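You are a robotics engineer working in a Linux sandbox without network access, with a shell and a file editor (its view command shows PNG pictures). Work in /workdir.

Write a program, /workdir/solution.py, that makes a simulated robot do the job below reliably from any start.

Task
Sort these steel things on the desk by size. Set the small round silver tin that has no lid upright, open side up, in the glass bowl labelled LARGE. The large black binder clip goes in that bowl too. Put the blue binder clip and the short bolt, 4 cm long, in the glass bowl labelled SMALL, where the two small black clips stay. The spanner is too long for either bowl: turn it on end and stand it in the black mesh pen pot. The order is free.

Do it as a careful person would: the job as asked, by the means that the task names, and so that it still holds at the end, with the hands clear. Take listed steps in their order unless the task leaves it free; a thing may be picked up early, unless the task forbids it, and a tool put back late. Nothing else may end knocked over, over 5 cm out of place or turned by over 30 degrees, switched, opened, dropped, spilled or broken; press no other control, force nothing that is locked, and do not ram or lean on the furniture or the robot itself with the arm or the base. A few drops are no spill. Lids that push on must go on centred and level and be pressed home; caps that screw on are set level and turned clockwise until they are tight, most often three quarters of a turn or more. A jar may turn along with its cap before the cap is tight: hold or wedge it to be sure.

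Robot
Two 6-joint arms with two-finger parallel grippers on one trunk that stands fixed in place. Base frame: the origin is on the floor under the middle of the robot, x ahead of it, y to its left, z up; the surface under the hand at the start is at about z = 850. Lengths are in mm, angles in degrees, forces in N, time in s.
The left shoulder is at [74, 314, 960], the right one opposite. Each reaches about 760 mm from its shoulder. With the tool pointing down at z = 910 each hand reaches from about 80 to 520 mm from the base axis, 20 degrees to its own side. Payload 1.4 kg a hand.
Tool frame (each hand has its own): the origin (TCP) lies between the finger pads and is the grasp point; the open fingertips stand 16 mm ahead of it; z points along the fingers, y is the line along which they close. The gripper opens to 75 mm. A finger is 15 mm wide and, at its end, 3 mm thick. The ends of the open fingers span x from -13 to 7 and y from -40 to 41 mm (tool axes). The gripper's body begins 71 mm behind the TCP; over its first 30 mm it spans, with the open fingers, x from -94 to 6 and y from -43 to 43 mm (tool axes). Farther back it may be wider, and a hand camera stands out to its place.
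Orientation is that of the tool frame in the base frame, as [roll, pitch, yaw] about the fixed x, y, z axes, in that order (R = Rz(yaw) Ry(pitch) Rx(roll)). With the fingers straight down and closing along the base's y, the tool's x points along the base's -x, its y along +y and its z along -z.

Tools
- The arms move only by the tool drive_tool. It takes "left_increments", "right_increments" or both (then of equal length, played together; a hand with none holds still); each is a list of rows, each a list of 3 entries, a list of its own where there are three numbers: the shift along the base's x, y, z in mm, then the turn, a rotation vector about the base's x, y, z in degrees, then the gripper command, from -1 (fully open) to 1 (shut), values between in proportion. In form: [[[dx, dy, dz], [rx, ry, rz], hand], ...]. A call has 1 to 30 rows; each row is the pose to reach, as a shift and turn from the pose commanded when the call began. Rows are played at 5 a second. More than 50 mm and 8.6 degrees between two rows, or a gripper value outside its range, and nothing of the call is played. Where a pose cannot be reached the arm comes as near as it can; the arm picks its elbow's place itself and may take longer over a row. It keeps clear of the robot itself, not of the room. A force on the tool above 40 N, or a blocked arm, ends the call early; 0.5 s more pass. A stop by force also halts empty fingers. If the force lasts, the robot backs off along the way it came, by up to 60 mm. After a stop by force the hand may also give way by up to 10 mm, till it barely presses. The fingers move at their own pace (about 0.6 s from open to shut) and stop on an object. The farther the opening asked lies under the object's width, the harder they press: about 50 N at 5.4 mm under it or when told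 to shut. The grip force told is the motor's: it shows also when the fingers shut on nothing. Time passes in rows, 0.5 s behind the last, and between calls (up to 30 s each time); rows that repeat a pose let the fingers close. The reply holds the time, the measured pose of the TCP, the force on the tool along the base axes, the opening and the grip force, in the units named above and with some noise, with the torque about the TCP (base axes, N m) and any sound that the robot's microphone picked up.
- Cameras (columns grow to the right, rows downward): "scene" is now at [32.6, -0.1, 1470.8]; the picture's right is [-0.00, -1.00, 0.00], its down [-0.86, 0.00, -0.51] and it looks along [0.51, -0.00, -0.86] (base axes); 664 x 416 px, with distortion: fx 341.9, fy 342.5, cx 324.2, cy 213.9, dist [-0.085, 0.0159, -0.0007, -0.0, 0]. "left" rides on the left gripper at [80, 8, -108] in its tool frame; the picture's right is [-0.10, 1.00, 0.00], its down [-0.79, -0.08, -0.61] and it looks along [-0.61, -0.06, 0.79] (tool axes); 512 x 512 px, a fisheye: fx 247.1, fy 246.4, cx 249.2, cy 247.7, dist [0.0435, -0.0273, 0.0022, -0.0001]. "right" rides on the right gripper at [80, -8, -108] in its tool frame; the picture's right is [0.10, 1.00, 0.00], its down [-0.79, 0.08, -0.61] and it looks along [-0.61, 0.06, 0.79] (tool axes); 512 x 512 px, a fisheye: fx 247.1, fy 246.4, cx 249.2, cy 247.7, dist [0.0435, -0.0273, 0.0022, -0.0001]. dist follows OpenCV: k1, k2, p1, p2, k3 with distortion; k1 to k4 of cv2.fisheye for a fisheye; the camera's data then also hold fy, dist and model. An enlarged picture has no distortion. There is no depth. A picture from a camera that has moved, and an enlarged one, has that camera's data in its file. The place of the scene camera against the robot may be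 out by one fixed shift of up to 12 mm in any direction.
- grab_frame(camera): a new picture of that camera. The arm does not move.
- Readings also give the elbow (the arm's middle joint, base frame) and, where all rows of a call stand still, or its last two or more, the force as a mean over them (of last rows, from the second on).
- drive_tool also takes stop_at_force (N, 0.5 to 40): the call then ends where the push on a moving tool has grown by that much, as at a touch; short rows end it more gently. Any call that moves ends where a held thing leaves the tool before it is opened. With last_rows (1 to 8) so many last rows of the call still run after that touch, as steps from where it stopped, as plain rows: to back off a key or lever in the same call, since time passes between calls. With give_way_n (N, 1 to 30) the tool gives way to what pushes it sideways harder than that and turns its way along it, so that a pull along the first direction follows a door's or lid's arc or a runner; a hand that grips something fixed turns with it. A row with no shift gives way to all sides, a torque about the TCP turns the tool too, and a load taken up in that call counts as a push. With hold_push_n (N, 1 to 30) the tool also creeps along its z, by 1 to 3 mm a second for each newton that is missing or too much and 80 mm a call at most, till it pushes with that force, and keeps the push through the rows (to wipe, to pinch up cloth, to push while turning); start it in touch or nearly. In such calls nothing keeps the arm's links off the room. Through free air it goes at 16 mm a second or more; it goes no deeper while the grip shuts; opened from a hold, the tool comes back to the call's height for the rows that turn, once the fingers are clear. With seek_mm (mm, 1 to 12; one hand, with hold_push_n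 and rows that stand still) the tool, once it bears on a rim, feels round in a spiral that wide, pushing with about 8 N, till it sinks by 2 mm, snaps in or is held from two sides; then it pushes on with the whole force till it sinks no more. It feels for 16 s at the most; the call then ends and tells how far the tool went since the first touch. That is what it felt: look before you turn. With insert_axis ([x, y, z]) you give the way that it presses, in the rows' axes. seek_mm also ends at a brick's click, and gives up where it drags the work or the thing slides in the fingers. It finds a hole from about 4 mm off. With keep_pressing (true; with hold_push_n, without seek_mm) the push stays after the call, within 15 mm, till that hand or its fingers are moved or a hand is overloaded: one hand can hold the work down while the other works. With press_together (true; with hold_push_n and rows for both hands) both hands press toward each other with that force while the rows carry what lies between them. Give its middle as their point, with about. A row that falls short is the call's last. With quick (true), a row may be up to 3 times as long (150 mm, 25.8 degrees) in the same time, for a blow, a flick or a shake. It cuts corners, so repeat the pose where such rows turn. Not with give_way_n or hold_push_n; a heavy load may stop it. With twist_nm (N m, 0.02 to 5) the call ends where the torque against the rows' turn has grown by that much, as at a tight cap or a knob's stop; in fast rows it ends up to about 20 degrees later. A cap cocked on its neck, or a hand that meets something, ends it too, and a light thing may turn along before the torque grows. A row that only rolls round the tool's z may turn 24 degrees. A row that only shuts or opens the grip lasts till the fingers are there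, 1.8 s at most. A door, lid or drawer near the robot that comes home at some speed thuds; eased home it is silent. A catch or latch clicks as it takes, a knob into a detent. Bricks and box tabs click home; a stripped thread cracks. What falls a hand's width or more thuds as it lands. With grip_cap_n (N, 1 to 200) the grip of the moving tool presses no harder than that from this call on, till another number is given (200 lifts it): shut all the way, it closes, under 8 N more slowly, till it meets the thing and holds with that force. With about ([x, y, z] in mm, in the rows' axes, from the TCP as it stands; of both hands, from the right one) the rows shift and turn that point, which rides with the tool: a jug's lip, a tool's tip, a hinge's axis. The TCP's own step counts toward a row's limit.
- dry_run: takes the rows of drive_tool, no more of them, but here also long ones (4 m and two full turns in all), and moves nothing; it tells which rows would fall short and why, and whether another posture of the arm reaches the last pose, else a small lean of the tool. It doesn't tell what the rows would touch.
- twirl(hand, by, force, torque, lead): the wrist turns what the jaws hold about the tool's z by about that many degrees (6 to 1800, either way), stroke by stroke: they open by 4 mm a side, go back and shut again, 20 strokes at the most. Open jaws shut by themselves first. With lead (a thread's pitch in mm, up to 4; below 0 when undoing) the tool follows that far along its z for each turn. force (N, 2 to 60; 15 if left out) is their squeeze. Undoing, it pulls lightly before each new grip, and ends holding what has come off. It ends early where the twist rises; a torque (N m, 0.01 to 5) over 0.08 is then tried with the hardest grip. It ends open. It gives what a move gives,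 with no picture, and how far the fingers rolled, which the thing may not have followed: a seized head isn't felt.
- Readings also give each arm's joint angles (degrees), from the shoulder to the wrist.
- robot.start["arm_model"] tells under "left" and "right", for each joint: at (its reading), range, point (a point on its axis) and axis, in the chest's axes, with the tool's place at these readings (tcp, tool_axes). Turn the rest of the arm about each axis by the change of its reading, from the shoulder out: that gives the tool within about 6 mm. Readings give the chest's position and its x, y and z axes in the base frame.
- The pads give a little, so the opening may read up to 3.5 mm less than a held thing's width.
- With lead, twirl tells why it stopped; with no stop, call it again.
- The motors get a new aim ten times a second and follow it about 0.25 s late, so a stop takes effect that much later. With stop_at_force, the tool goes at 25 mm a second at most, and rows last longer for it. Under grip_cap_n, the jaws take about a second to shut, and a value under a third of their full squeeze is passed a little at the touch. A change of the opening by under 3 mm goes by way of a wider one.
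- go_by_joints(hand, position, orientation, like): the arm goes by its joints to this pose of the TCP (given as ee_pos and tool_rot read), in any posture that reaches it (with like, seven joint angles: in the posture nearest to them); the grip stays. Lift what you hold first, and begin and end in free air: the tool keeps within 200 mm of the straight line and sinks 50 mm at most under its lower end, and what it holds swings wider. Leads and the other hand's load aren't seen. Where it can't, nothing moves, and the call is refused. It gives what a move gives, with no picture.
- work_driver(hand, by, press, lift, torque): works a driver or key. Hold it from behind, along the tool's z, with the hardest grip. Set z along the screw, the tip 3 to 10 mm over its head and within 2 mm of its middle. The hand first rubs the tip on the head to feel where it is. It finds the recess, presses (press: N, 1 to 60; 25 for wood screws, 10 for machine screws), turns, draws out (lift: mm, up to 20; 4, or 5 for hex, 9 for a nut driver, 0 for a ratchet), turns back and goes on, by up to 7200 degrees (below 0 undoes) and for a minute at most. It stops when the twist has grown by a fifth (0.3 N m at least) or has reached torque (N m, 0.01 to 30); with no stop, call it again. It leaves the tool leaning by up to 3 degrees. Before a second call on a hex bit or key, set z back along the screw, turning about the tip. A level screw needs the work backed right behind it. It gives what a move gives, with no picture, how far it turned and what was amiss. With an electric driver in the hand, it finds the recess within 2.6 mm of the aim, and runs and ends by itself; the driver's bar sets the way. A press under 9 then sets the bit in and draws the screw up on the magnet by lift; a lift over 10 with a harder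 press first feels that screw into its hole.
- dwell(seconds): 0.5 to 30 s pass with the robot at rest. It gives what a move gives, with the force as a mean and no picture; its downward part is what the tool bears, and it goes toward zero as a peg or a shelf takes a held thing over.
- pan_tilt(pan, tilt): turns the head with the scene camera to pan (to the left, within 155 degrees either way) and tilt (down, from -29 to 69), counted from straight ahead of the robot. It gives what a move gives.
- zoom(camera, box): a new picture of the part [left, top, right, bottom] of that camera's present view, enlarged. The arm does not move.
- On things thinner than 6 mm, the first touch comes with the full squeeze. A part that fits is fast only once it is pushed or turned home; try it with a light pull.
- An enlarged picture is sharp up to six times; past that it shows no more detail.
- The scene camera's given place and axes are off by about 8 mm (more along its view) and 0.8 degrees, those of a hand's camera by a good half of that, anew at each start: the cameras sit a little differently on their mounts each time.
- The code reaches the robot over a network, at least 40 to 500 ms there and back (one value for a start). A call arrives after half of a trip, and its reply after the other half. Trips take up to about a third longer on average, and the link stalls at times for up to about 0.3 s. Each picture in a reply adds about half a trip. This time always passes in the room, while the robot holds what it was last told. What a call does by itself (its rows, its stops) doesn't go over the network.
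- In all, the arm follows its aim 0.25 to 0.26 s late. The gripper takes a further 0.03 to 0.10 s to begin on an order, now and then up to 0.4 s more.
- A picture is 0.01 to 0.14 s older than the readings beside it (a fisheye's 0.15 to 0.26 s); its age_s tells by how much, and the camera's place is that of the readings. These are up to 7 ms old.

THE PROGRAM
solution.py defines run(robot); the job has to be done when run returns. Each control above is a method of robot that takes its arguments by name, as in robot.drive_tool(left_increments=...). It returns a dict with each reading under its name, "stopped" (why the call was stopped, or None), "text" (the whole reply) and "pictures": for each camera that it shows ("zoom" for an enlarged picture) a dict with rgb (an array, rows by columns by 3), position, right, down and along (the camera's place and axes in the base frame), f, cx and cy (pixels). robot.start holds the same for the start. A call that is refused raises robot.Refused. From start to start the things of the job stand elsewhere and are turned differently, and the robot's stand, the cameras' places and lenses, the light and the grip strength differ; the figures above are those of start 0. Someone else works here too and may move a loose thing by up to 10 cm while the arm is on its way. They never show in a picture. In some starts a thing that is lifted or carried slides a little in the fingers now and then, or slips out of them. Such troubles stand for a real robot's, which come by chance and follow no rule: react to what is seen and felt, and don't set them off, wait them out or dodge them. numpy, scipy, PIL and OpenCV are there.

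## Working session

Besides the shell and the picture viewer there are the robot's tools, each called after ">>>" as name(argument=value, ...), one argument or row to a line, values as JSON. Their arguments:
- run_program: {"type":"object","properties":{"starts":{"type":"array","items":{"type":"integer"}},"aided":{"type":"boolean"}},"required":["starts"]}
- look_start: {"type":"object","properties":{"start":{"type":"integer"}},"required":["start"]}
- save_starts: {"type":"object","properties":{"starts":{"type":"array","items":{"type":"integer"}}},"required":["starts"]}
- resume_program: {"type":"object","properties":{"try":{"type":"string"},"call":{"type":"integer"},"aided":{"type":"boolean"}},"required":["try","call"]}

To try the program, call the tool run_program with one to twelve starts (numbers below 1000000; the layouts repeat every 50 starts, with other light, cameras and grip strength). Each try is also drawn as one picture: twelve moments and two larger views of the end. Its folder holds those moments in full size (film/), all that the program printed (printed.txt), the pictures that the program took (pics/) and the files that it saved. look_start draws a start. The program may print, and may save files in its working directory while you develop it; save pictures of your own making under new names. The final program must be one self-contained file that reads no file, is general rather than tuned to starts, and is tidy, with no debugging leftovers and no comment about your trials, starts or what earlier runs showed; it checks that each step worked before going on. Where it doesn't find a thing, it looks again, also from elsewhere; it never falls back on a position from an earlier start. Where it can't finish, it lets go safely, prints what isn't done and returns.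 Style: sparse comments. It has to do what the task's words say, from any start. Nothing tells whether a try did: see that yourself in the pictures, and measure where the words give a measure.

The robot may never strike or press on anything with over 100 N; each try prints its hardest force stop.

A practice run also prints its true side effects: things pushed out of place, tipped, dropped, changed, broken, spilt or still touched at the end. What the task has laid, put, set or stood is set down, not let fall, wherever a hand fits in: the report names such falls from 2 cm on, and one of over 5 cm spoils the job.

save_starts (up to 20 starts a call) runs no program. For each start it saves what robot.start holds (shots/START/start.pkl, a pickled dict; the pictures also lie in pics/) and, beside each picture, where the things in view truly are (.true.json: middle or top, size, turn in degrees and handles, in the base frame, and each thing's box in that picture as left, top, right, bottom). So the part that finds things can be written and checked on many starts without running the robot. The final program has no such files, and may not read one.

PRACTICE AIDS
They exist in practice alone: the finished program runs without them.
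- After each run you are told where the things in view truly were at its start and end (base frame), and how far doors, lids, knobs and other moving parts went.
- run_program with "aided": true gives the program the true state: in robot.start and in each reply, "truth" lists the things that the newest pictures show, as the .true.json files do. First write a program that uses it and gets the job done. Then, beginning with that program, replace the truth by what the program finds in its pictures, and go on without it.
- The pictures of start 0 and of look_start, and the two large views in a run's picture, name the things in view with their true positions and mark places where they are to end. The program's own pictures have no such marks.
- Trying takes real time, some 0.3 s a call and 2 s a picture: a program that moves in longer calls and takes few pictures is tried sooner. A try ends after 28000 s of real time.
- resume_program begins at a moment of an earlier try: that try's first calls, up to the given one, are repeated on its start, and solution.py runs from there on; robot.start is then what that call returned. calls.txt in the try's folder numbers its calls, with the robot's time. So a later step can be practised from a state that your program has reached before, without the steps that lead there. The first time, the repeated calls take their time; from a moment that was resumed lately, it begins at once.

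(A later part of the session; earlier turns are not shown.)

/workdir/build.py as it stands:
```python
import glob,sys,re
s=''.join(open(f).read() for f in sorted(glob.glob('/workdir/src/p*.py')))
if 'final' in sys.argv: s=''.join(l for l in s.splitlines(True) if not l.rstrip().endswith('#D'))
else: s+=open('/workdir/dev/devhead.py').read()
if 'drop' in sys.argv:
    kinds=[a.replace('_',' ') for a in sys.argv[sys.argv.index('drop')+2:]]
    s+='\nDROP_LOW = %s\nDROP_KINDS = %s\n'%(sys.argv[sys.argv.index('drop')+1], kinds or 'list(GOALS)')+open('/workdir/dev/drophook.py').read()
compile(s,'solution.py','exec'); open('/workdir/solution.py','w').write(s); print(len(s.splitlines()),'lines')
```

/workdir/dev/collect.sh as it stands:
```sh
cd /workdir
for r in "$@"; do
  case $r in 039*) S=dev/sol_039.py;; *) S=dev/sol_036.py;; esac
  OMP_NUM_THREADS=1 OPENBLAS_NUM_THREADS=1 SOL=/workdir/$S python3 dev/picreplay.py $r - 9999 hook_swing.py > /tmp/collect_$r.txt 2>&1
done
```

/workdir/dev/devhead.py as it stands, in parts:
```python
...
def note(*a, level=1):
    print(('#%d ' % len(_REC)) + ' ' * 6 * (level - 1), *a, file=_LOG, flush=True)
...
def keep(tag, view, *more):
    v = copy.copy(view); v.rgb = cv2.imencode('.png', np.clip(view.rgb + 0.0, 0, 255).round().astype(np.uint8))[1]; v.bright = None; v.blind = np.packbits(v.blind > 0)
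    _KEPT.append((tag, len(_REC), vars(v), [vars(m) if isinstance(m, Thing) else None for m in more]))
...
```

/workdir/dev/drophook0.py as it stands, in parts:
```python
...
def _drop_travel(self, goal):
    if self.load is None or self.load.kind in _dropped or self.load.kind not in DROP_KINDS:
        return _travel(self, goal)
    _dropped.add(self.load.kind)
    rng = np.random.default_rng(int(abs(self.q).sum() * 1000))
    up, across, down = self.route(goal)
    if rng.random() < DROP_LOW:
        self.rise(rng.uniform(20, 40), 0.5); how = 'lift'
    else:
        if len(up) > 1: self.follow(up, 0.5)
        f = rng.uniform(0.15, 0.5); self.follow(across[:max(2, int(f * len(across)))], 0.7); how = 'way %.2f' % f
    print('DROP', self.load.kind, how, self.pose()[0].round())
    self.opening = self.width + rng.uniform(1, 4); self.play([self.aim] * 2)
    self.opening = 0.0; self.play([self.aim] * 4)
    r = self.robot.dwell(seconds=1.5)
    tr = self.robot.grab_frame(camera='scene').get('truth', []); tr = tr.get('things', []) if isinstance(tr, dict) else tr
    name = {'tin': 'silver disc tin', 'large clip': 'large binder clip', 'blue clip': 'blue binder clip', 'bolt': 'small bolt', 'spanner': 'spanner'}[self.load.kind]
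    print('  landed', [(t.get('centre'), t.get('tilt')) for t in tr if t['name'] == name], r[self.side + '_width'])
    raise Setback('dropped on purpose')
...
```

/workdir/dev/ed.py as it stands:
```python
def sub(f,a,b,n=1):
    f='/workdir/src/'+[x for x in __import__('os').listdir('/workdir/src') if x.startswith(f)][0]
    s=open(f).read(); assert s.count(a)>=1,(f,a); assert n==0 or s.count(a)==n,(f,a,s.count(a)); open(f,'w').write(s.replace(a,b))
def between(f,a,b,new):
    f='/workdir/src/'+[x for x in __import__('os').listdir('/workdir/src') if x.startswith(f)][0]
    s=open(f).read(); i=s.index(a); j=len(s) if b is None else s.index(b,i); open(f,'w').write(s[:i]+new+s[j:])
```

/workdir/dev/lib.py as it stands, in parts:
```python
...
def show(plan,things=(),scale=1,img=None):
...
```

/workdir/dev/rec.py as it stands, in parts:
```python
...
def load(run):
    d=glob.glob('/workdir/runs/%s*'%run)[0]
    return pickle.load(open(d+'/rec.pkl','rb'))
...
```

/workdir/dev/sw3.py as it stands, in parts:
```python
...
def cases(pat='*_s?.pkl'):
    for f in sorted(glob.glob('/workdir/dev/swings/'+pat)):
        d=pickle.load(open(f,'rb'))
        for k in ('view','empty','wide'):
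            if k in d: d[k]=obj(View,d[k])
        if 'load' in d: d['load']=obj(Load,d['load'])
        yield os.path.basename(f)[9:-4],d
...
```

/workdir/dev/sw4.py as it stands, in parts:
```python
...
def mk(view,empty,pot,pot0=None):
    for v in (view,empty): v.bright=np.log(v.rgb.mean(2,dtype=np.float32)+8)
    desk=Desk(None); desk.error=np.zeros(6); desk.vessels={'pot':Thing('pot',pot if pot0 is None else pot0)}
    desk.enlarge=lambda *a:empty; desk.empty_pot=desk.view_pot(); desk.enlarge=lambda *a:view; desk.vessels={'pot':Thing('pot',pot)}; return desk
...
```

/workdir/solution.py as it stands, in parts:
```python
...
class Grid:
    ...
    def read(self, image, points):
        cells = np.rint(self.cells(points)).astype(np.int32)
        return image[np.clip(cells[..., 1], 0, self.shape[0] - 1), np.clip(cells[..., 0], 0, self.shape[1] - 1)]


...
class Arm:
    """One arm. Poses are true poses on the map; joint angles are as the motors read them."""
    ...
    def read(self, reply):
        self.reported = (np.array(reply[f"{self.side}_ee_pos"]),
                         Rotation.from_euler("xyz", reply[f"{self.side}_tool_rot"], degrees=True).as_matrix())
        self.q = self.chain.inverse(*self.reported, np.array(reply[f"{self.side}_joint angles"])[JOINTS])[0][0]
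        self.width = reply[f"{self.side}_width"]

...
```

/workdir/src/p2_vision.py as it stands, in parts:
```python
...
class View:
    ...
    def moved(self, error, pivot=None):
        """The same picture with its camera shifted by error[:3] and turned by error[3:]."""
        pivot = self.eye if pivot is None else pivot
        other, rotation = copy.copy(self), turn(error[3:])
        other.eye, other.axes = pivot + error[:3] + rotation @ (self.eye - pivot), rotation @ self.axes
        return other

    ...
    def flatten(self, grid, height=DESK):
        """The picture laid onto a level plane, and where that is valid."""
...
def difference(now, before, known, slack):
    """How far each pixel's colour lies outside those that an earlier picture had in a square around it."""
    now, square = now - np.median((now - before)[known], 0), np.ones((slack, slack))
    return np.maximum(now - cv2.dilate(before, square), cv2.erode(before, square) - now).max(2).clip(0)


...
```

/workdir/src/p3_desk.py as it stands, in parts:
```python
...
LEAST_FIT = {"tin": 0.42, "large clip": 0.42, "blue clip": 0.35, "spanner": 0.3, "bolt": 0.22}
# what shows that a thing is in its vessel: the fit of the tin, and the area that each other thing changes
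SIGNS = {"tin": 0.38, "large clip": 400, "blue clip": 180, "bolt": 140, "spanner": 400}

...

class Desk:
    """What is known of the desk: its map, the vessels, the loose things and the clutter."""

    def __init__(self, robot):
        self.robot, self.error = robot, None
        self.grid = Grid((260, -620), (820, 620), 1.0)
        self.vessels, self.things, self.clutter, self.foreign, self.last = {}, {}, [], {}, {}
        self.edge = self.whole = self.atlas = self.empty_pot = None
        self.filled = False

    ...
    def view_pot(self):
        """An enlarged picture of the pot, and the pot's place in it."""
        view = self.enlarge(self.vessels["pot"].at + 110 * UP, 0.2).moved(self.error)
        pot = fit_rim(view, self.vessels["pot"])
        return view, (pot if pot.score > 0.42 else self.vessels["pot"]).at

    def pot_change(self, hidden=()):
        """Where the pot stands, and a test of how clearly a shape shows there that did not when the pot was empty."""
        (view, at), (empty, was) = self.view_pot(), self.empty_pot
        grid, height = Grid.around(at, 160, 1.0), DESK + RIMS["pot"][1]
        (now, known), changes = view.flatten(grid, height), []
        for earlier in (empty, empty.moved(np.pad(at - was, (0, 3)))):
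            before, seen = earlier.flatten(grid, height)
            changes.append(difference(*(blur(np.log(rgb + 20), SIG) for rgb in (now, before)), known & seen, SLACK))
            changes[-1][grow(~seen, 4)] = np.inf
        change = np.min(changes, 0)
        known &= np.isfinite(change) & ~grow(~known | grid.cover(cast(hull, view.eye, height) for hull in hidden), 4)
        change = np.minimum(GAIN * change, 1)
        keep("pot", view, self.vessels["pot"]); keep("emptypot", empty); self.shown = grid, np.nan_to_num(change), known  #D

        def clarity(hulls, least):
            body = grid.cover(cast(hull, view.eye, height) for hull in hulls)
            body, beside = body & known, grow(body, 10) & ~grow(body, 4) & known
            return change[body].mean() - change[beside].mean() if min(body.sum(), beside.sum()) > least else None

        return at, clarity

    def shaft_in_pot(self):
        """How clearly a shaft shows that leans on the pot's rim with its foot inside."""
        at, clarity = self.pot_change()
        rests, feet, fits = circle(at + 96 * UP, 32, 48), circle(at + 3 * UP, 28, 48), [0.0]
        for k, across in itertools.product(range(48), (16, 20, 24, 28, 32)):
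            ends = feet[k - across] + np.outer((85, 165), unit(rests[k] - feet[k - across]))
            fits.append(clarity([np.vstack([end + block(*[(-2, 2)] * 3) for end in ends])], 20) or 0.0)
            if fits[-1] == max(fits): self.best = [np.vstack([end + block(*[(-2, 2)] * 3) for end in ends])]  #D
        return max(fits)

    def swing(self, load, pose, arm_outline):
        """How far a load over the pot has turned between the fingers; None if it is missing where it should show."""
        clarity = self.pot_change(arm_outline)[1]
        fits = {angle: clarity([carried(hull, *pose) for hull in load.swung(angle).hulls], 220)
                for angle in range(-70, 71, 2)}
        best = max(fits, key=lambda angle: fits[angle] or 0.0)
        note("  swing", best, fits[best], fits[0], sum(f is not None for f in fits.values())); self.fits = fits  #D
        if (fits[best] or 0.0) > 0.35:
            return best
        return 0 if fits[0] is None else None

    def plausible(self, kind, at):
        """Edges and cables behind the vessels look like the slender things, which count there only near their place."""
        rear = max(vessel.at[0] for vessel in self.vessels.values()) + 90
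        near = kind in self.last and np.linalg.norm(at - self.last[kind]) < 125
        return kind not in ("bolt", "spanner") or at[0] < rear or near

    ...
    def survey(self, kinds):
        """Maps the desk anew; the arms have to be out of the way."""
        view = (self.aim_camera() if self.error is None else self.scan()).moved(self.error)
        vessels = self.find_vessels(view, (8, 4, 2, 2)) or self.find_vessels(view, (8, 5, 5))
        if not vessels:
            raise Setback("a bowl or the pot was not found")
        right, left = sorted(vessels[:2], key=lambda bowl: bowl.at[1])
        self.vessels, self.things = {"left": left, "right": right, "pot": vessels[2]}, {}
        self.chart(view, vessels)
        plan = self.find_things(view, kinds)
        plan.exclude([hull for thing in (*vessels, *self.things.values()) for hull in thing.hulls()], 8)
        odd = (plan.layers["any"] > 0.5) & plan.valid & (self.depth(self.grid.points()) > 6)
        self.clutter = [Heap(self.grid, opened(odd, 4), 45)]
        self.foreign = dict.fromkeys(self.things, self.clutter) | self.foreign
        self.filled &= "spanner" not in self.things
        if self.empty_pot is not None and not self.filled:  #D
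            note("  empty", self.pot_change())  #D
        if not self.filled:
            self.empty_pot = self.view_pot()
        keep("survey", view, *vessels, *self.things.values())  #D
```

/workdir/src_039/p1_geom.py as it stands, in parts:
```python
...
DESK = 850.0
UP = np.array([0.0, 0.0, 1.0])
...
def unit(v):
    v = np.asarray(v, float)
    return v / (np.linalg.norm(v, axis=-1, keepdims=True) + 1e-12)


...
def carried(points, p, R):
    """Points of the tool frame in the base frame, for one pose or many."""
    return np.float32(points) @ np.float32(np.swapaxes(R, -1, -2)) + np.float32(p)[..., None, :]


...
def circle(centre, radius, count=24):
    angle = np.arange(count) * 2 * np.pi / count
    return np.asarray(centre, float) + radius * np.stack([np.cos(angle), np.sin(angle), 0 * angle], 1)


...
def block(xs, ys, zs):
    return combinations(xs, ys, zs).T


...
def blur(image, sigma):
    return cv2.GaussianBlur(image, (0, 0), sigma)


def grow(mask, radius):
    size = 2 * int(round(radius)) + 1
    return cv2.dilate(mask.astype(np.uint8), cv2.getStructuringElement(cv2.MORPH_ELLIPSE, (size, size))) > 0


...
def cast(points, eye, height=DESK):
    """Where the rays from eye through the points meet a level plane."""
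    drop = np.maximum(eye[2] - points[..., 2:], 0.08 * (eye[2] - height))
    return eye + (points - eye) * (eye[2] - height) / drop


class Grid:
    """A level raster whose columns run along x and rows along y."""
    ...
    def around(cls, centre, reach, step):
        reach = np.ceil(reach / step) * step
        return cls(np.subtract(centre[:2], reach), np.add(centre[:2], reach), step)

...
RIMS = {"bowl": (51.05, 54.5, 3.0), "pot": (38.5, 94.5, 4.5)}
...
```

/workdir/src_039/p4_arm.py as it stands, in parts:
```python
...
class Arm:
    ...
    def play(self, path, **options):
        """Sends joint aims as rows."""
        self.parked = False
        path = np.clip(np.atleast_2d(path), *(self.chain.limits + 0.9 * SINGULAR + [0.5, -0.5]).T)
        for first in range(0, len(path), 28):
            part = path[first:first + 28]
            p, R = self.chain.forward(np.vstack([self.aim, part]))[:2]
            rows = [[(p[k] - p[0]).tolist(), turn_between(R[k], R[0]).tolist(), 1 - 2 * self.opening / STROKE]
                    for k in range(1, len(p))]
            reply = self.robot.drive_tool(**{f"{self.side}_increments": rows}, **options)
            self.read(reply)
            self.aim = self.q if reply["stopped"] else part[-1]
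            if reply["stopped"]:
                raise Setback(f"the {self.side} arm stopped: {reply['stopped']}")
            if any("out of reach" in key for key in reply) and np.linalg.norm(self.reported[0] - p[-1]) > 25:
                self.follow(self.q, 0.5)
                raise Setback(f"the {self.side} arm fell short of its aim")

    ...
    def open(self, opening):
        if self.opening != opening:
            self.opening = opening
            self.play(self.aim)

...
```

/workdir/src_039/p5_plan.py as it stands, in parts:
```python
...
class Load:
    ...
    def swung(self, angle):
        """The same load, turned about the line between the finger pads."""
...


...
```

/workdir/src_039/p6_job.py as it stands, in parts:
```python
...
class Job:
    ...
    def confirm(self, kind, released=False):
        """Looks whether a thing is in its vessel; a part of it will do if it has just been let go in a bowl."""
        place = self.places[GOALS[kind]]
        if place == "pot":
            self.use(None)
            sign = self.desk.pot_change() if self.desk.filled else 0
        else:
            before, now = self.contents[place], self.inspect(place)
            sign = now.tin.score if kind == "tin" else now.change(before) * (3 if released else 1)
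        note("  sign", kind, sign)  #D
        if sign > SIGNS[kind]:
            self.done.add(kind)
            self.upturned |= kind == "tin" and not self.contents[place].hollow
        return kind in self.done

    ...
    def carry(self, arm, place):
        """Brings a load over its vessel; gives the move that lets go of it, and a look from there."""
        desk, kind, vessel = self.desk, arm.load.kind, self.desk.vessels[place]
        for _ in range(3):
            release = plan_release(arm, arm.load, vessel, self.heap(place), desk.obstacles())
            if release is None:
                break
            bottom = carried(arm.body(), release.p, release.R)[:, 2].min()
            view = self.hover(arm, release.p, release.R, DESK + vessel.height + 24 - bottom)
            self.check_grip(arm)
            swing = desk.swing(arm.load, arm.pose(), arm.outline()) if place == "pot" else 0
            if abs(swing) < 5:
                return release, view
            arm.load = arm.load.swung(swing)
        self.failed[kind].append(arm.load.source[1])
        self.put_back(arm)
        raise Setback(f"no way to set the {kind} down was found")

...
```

View /workdir/v/a.png

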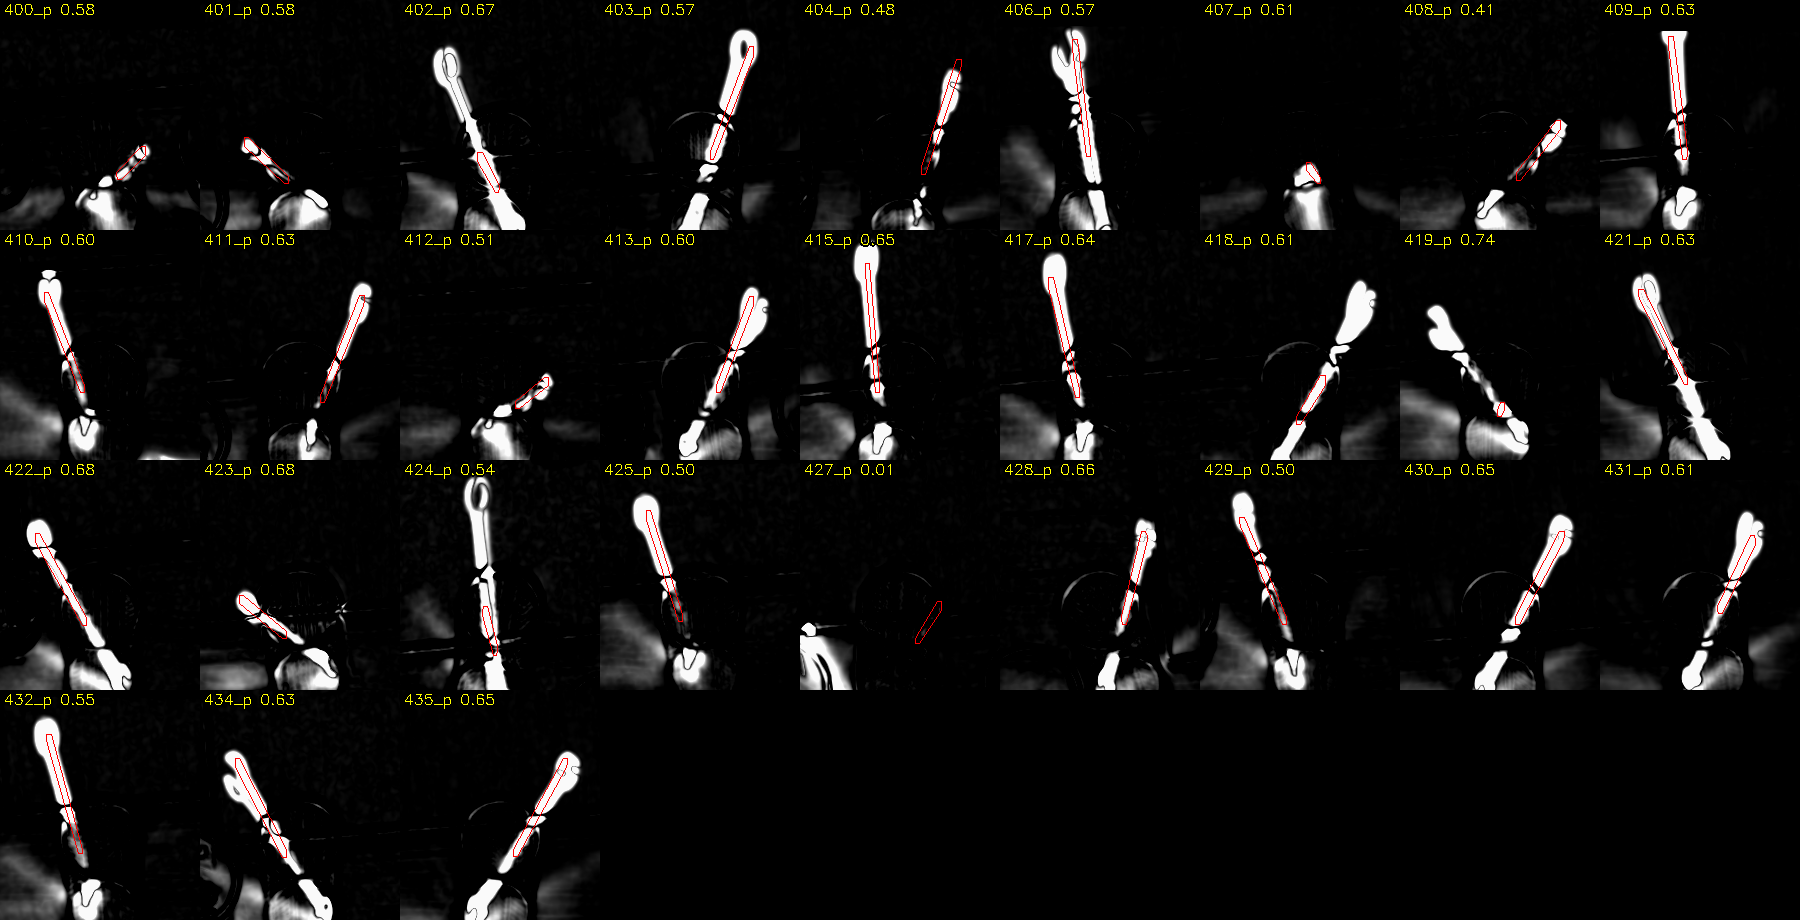

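```bash
cd /workdir; cat > /tmp/e.py <<'E'
import sys; sys.path.insert(0,'/workdir/dev')
from ed import *
between('p3','    def pot_change(self','    def plausible(','''    def shaft_in_pot(self):
        """How clearly a shaft shows that leans on the pot's rim with its foot inside."""
        novelty, shafts = Novelty(*self.view_pot(), *self.empty_pot), {}
        rests, feet = circle(novelty.at + 96 * UP, 32, 48), circle(novelty.at + 3 * UP, 28, 48)
        for k, across in itertools.product(range(48), (16, 20, 24, 28, 32)):
            ends = feet[k - across] + np.outer((85, 165), unit(rests[k] - feet[k - across]))
            shafts[k, across] = [np.vstack([end + block(*[(-2, 2)] * 3) for end in ends])]
        return max(novelty.fits(shafts, 20).values(), default=0.0)

    def swing(self, load, pose, arm_outline):
        """How far a load over the pot has turned between the fingers; None if it is missing where it should show."""
        turned = {angle: [carried(hull, *pose) for hull in load.swung(angle).hulls] for angle in range(-70, 71, 2)}
        fits = Novelty(*self.view_pot(), *self.empty_pot, arm_outline).fits(turned, 220)
        best = max(fits, key=fits.get, default=0)
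        note("  swing", best, round(fits.get(best, -9), 2), round(fits.get(0, -9), 2), len(fits)); self.fits = fits  #D
        if fits.get(best, 0.0) > 0.3:
            return best
        return None if 0 in fits else 0

''')
sub('p3','''class Desk:
''','''class Novelty:
    """What a picture of the pot shows that an earlier one did not, even if the pot has shifted in between."""

    def __init__(self, view, at, earlier, was, hidden=()):
        self.at, self.eye, self.grid, self.height = at, view.eye, Grid.around(at, 160, 1.0), DESK + RIMS["pot"][1]
        (now, known), change = view.flatten(self.grid, self.height), np.inf
        for other in (earlier, earlier.moved(np.pad(at - was, (0, 3)))):
            before, seen = other.flatten(self.grid, self.height)
            if (known & seen).any():
                colours = (blur(np.log(rgb + 20), 1.5) for rgb in (now, before))
                change = np.minimum(change, np.where(grow(~seen, 4), np.inf, difference(*colours, known & seen, 3)))
        self.known = np.isfinite(change) & ~grow(~known | self.cover(hidden), 4)
        self.change = np.minimum(6 * change, 1)
        keep("pot", view); keep("emptypot", earlier)  #D

    def cover(self, hulls):
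        return self.grid.cover(cast(hull, self.eye, self.height) for hull in hulls)

    def fits(self, shapes, least):
        """How clearly each shape stands out, for those of which the least area is in view."""
        fits = {}
        for name, hulls in shapes.items():
            body = self.cover(hulls)
            body, beside = body & self.known, grow(body, 10) & ~grow(body, 4) & self.known
            if min(body.sum(), beside.sum()) > least:
                fits[name] = self.change[body].mean() - self.change[beside].mean()
        return fits


class Desk:
''')
sub('p3','''# what shows that a thing is in its vessel: the fit of the tin, and the area that each other thing changes
SIGNS = {"tin": 0.38, "large clip": 400, "blue clip": 180, "bolt": 140, "spanner": 400}''','''# what shows that a thing is in its vessel: the fit of the tin and the spanner, and the area that the others change
SIGNS = {"tin": 0.38, "large clip": 400, "blue clip": 180, "bolt": 140, "spanner": 0.2}''')
sub('p3','note("  empty", self.pot_change())','note("  empty", self.shaft_in_pot())')
sub('p6','self.desk.pot_change() if','self.desk.shaft_in_pot() if')
sub('p6','''            if abs(swing) < 5:
''','''            if swing is None:
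                break
            if abs(swing) < 5:
''')
E
python3 /tmp/e.py; grep -n "SIG\b\|SLACK\|GAIN" src/*.py; awk 'length>120 && !/#D$/' src/*.py
for r in runs/03[679]_*; do echo -n "$(awk '{print $4}' $r/calls.txt | tr '\n' ' ' | sed 's/drive_tool/d/g; s/grab_frame/G/g; s/dwell/w/g; s/zoom/z/g; s/ //g' | tail -c 58) ${r: -3}"; echo; done; cat dev/drophook0.py
```

```text
zzdddwGzdwGdddddddddddddddwGzdwGzddddddddddddddddddddddddz 400
wGzdwGddddddddddddddddddddwGzdwGzddddddddddddddddddddddddz 401
zzzdddwGzdwGdddddddddddddddwGzdwGzdddddddddddddddddddddddz 402
zdddwGzdwGddddddddddddddddwGzdwGzddddddddddddddddddddddddz 403
zdwGddddddddddddddddddddwGzdwGzddddddddddddddddddddddddddz 404
ddwGzdwGdddddddddddddddddwGzdwGzdddddddddddddddddddddddddz 405
zdddwGzdwGddddddddddddddddwGzdwGzddddddddddddddddddddddddz 406
ddwGzdwGdddddddddddddddwGzdwGzdddddddddddddddddddddddddddz 407
zzzdddwGzdwGddddddddddddddwGzdwGzddddddddddddddddddddddddz 408
dwGzdwGdddddddddddddddddddwGzdwGzddddddddddddddddddddddddz 409
dddwGzdwGdddddddddddddddwGzdwGzddddddddddddddddddddddddddz 410
dwGddddddddddddddddddddddwGzdwGzdddddddddddddddddddddddddz 411
dddwGzdwGdddddddddddddddddwGzdwGzddddddddddddddddddddddddz 412
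dwGzdwGdddddddddddddddddddwGzdwGzddddddddddddddddddddddddz 413
ddwGzdwGdddddddddddddddddwGzdwGzdddddddddddddddddddddddddz 414
zdddwGzdwGddddddddddddddddwGzdwGzddddddddddddddddddddddddz 415
wGzdwGdddddddddddddddddddwGzdwGzdddddddddddddddddddddddddz 416
wGzdwGddddddddddddddddddwGzdwGzddddddddddddddddddddddddddz 417
zzdddwGzdwGdddddddddddddddwGzdwGzddddddddddddddddddddddddz 418
dddwGzdwGddddddddddddddddddwGzdwGzdddddddddddddddddddddddz 419
dddwGdddzzzzzzdwGddwGddddwGdddwGdwGddwGddddwGdddwGdddwGddd 420
zdwGddddddddddddddddddddwGzdwGzddddddddddddddddddddddddddz 421
dddddddddddddddddwGzdwGzdwGzdwGzdddddddddddddddddddddddddz 422
zzzdddwGzdwGdddddddddddddddwGzdwGzdddddddddddddddddddddddz 423
dwGzdwGdddddddddddddddddddwGzdwGzddddddddddddddddddddddddz 424
zdddwGzdwGddddddddddddddddddwGzdwGzddddddddddddddddddddddz 425
dddwGzdwGdddddddddddddddddddwGzdwGzddddddddddddddddddddddz 426
zzzdddwGzdwGddddddddddddddwGzdwGzddddddddddddddddddddddddz 427
dddwGzdwGddddddddddddddddddwGzdwGzdddddddddddddddddddddddz 428
ddwGzdwGddddddddddddddddwGzdwGzddddddddddddddddddddddddddz 429
ddddddddddddddddwGzdwGzddwGzdwGzdddddddddddddddddddddddddz 430
zzzdddwGzdwGddddddddddddddddwGzdwGzddddddddddddddddddddddz 431
ddwGzdwGdddddddddddddddddddwGzdwGzdddddddddddddddddddddddz 432
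wGzdwGdddddddddddddddddwGzdwGzdddddddddddddddddddddddddddz 433
dddddddddddddddddwGzdwGzddwGzdwGzddddddddddddddddddddddddz 434
zdwGdddddddddddddddddddddwGzdwGzdddddddddddddddddddddddddz 435


# ---- development only: lets each thing fall once, to exercise the recovery
_dropped = set(); _travel = Arm.travel
def _drop_travel(self, goal):
    if self.load is None or self.load.kind in _dropped or self.load.kind not in DROP_KINDS:
        return _travel(self, goal)
    _dropped.add(self.load.kind)
    rng = np.random.default_rng(int(abs(self.q).sum() * 1000))
    up, across, down = self.route(goal)
    if rng.random() < DROP_LOW:
        self.rise(rng.uniform(20, 40), 0.5); how = 'lift'
    else:
        if len(up) > 1: self.follow(up, 0.5)
        f = rng.uniform(0.15, 0.5); self.follow(across[:max(2, int(f * len(across)))], 0.7); how = 'way %.2f' % f
    print('DROP', self.load.kind, how, self.pose()[0].round())
    self.opening = self.width + rng.uniform(1, 4); self.play([self.aim] * 2)
    self.opening = 0.0; self.play([self.aim] * 4)
    r = self.robot.dwell(seconds=1.5)
    tr = self.robot.grab_frame(camera='scene').get('truth', []); tr = tr.get('things', []) if isinstance(tr, dict) else tr
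    name = {'tin': 'silver disc tin', 'large clip': 'large binder clip', 'blue clip': 'blue binder clip', 'bolt': 'small bolt', 'spanner': 'spanner'}[self.load.kind]
    print('  landed', [(t.get('centre'), t.get('tilt')) for t in tr if t['name'] == name], r[self.side + '_width'])
    raise Setback('dropped on purpose')
Arm.travel = _drop_travel
```

```bash
cd /workdir; python3 - <<'E'
import glob,re
for r in sorted(glob.glob('runs/03[4679]_*')):
    L=[l.split() for l in open(r+'/calls.txt') if l[0].isdigit()]; s=''.join({'drive_tool':'d','grab_frame':'G','dwell':'w','zoom':'z'}.get(l[3],'?') for l in L)
    m=list(re.finditer(r'd{8,}wGzdwGz',s))
    if not m: continue
    k=m[-1].end()-7; t=[float(l[1]) for l in L[k-6:k]]
    print(r[-3:],' '.join('%.1f'%(b-a) for a,b in zip(t,t[1:])),end=' | ')
E
```

```text
302 0.9 2.5 2.1 4.0 5.7 | 304 2.7 2.0 4.4 6.2 2.0 | 306 2.2 4.2 6.4 1.0 1.3 | 329 2.1 5.0 6.4 1.9 1.8 | 336 2.4 1.7 4.0 6.2 0.8 | 337 0.9 2.7 2.1 4.5 6.3 | 344 1.1 2.5 2.1 4.1 5.9 | 345 2.8 2.0 4.8 6.1 1.4 | 347 2.7 1.8 3.9 6.2 2.0 | 348 2.7 1.9 4.9 6.3 2.8 | 400 2.2 1.9 4.5 6.3 1.3 | 401 1.8 4.3 6.3 0.8 1.6 | 402 1.2 2.7 2.3 4.4 6.5 | 403 2.6 2.0 4.2 5.8 1.2 | 404 2.8 2.0 4.5 6.4 2.3 | 405 2.9 2.1 4.6 6.6 2.5 | 406 2.7 2.2 3.9 6.1 1.3 | 407 2.6 1.9 4.0 6.2 1.7 | 408 1.3 3.2 2.5 4.1 6.3 | 409 2.7 2.3 4.2 5.7 1.3 | 410 2.4 1.8 4.2 6.1 1.8 | 411 2.5 2.2 4.0 5.4 1.3 | 412 0.9 2.1 2.3 3.9 6.1 | 413 2.6 1.9 4.5 6.0 1.3 | 414 0.9 3.0 1.8 4.0 5.6 | 415 2.1 4.0 6.2 1.0 1.1 | 416 1.4 3.0 2.4 4.5 6.3 | 417 3.2 2.2 4.8 6.6 2.3 | 418 2.4 4.2 6.5 1.4 1.6 | 419 2.5 2.2 4.6 5.9 1.3 | 420 2.8 1.9 4.4 6.0 1.2 | 421 0.9 2.4 2.1 4.5 6.0 | 422 0.8 2.7 2.0 4.0 5.8 | 423 0.7 2.9 1.7 4.2 6.2 | 424 2.6 2.3 4.3 5.2 1.4 | 425 2.6 1.9 4.6 6.0 1.3 | 426 1.2 2.8 2.1 4.6 5.8 | 427 0.8 2.3 2.4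 3.7 5.4 | 428 2.8 1.8 4.2 4.2 1.2 | 429 1.8 4.5 6.3 1.7 1.7 | 430 0.8 2.6 2.0 4.1 5.6 | 431 2.7 2.0 4.2 6.4 1.8 | 432 2.6 2.1 4.1 6.4 1.5 | 433 2.8 1.8 4.3 6.2 2.8 | 434 2.7 2.1 3.9 6.3 1.1 | 435 1.0 2.8 2.0 4.6 6.0 | 
```

```bash
cd /workdir; pkill -f collect.sh; pkill -f picreplay; python3 build.py; cat > dev/weakhook.py <<'E'


# ---- development only: the spanner alone, held weakly so that it sags
GOALS = {"spanner": "pot"}
_shut = Arm.shut
def _weak(self, force):
    force = (5, 7, 9, 12)[int(abs(self.desk.vessels["pot"].at[1]) / 3) % 4] if not hasattr(self.desk, 'weak') else force
    self.desk.weak = 1; print('squeeze', force); _shut(self, force)
Arm.shut = _weak
E
cat dev/weakhook.py >> solution.py; sed -i 's/^LEVEL=1$/LEVEL=1/' dev/lib.py; cat > dev/sw6.py <<'E'
exec(open('/workdir/dev/sw4.py').read().split('S=list')[0])
print([(n[:3],(lambda k:(k.swing(d['load'],d['pose'],d['outline']),round(float(max(k.fits.values())),2)))(mk(d['view'],d['empty'],d['pot']))) for n,d in cases()])
print([(n[:3],round(float(mk(d['view'],d['empty'],d['pot']).shaft_in_pot()),2)) for n,d in cases('*_p.pkl')])
E
cd dev; python3 sw6.py
```

```text
2006 lines
[('400', (-2, 0.72)), ('401', (-4, 0.76)), ('402', (-2, 0.79)), ('403', (-4, 0.82)), ('404', (-4, 0.86)), ('406', (0, 0.71)), ('407', (-2, 0.72)), ('408', (-2, 0.84)), ('409', (-2, 0.77)), ('410', (0, 0.67)), ('411', (-4, 0.79)), ('412', (-2, 0.7)), ('413', (-2, 0.84)), ('415', (-2, 0.85)), ('416', (-6, 0.75)), ('417', (0, 0.83)), ('418', (-2, 0.87)), ('419', (0, 0.76)), ('421', (-4, 0.74)), ('422', (-8, 0.68)), ('422', (0, 0.71)), ('423', (-4, 0.75)), ('424', (-2, 0.65)), ('425', (-4, 0.68)), ('427', (-46, 0.54)), ('428', (0, 0.62)), ('429', (0, 0.69)), ('430', (-6, 0.81)), ('430', (4, 0.8)), ('431', (-2, 0.77)), ('432', (-2,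 0.76)), ('434', (-6, 0.71)), ('434', (0, 0.73)), ('435', (-2, 0.79))]
[('400', 0.54), ('401', 0.58), ('402', 0.69), ('403', 0.59), ('404', 0.48), ('406', 0.61), ('407', 0.56), ('408', 0.41), ('409', 0.66), ('410', 0.59), ('411', 0.65), ('412', 0.48), ('413', 0.63), ('415', 0.67), ('417', 0.63), ('418', 0.6), ('419', 0.71), ('421', 0.64), ('422', 0.69), ('423', 0.67), ('424', 0.55), ('425', 0.52), ('427', 0.01), ('428', 0.64), ('429', 0.5), ('430', 0.69), ('431', 0.65), ('432', 0.54), ('434', 0.66), ('435', 0.67)]
```

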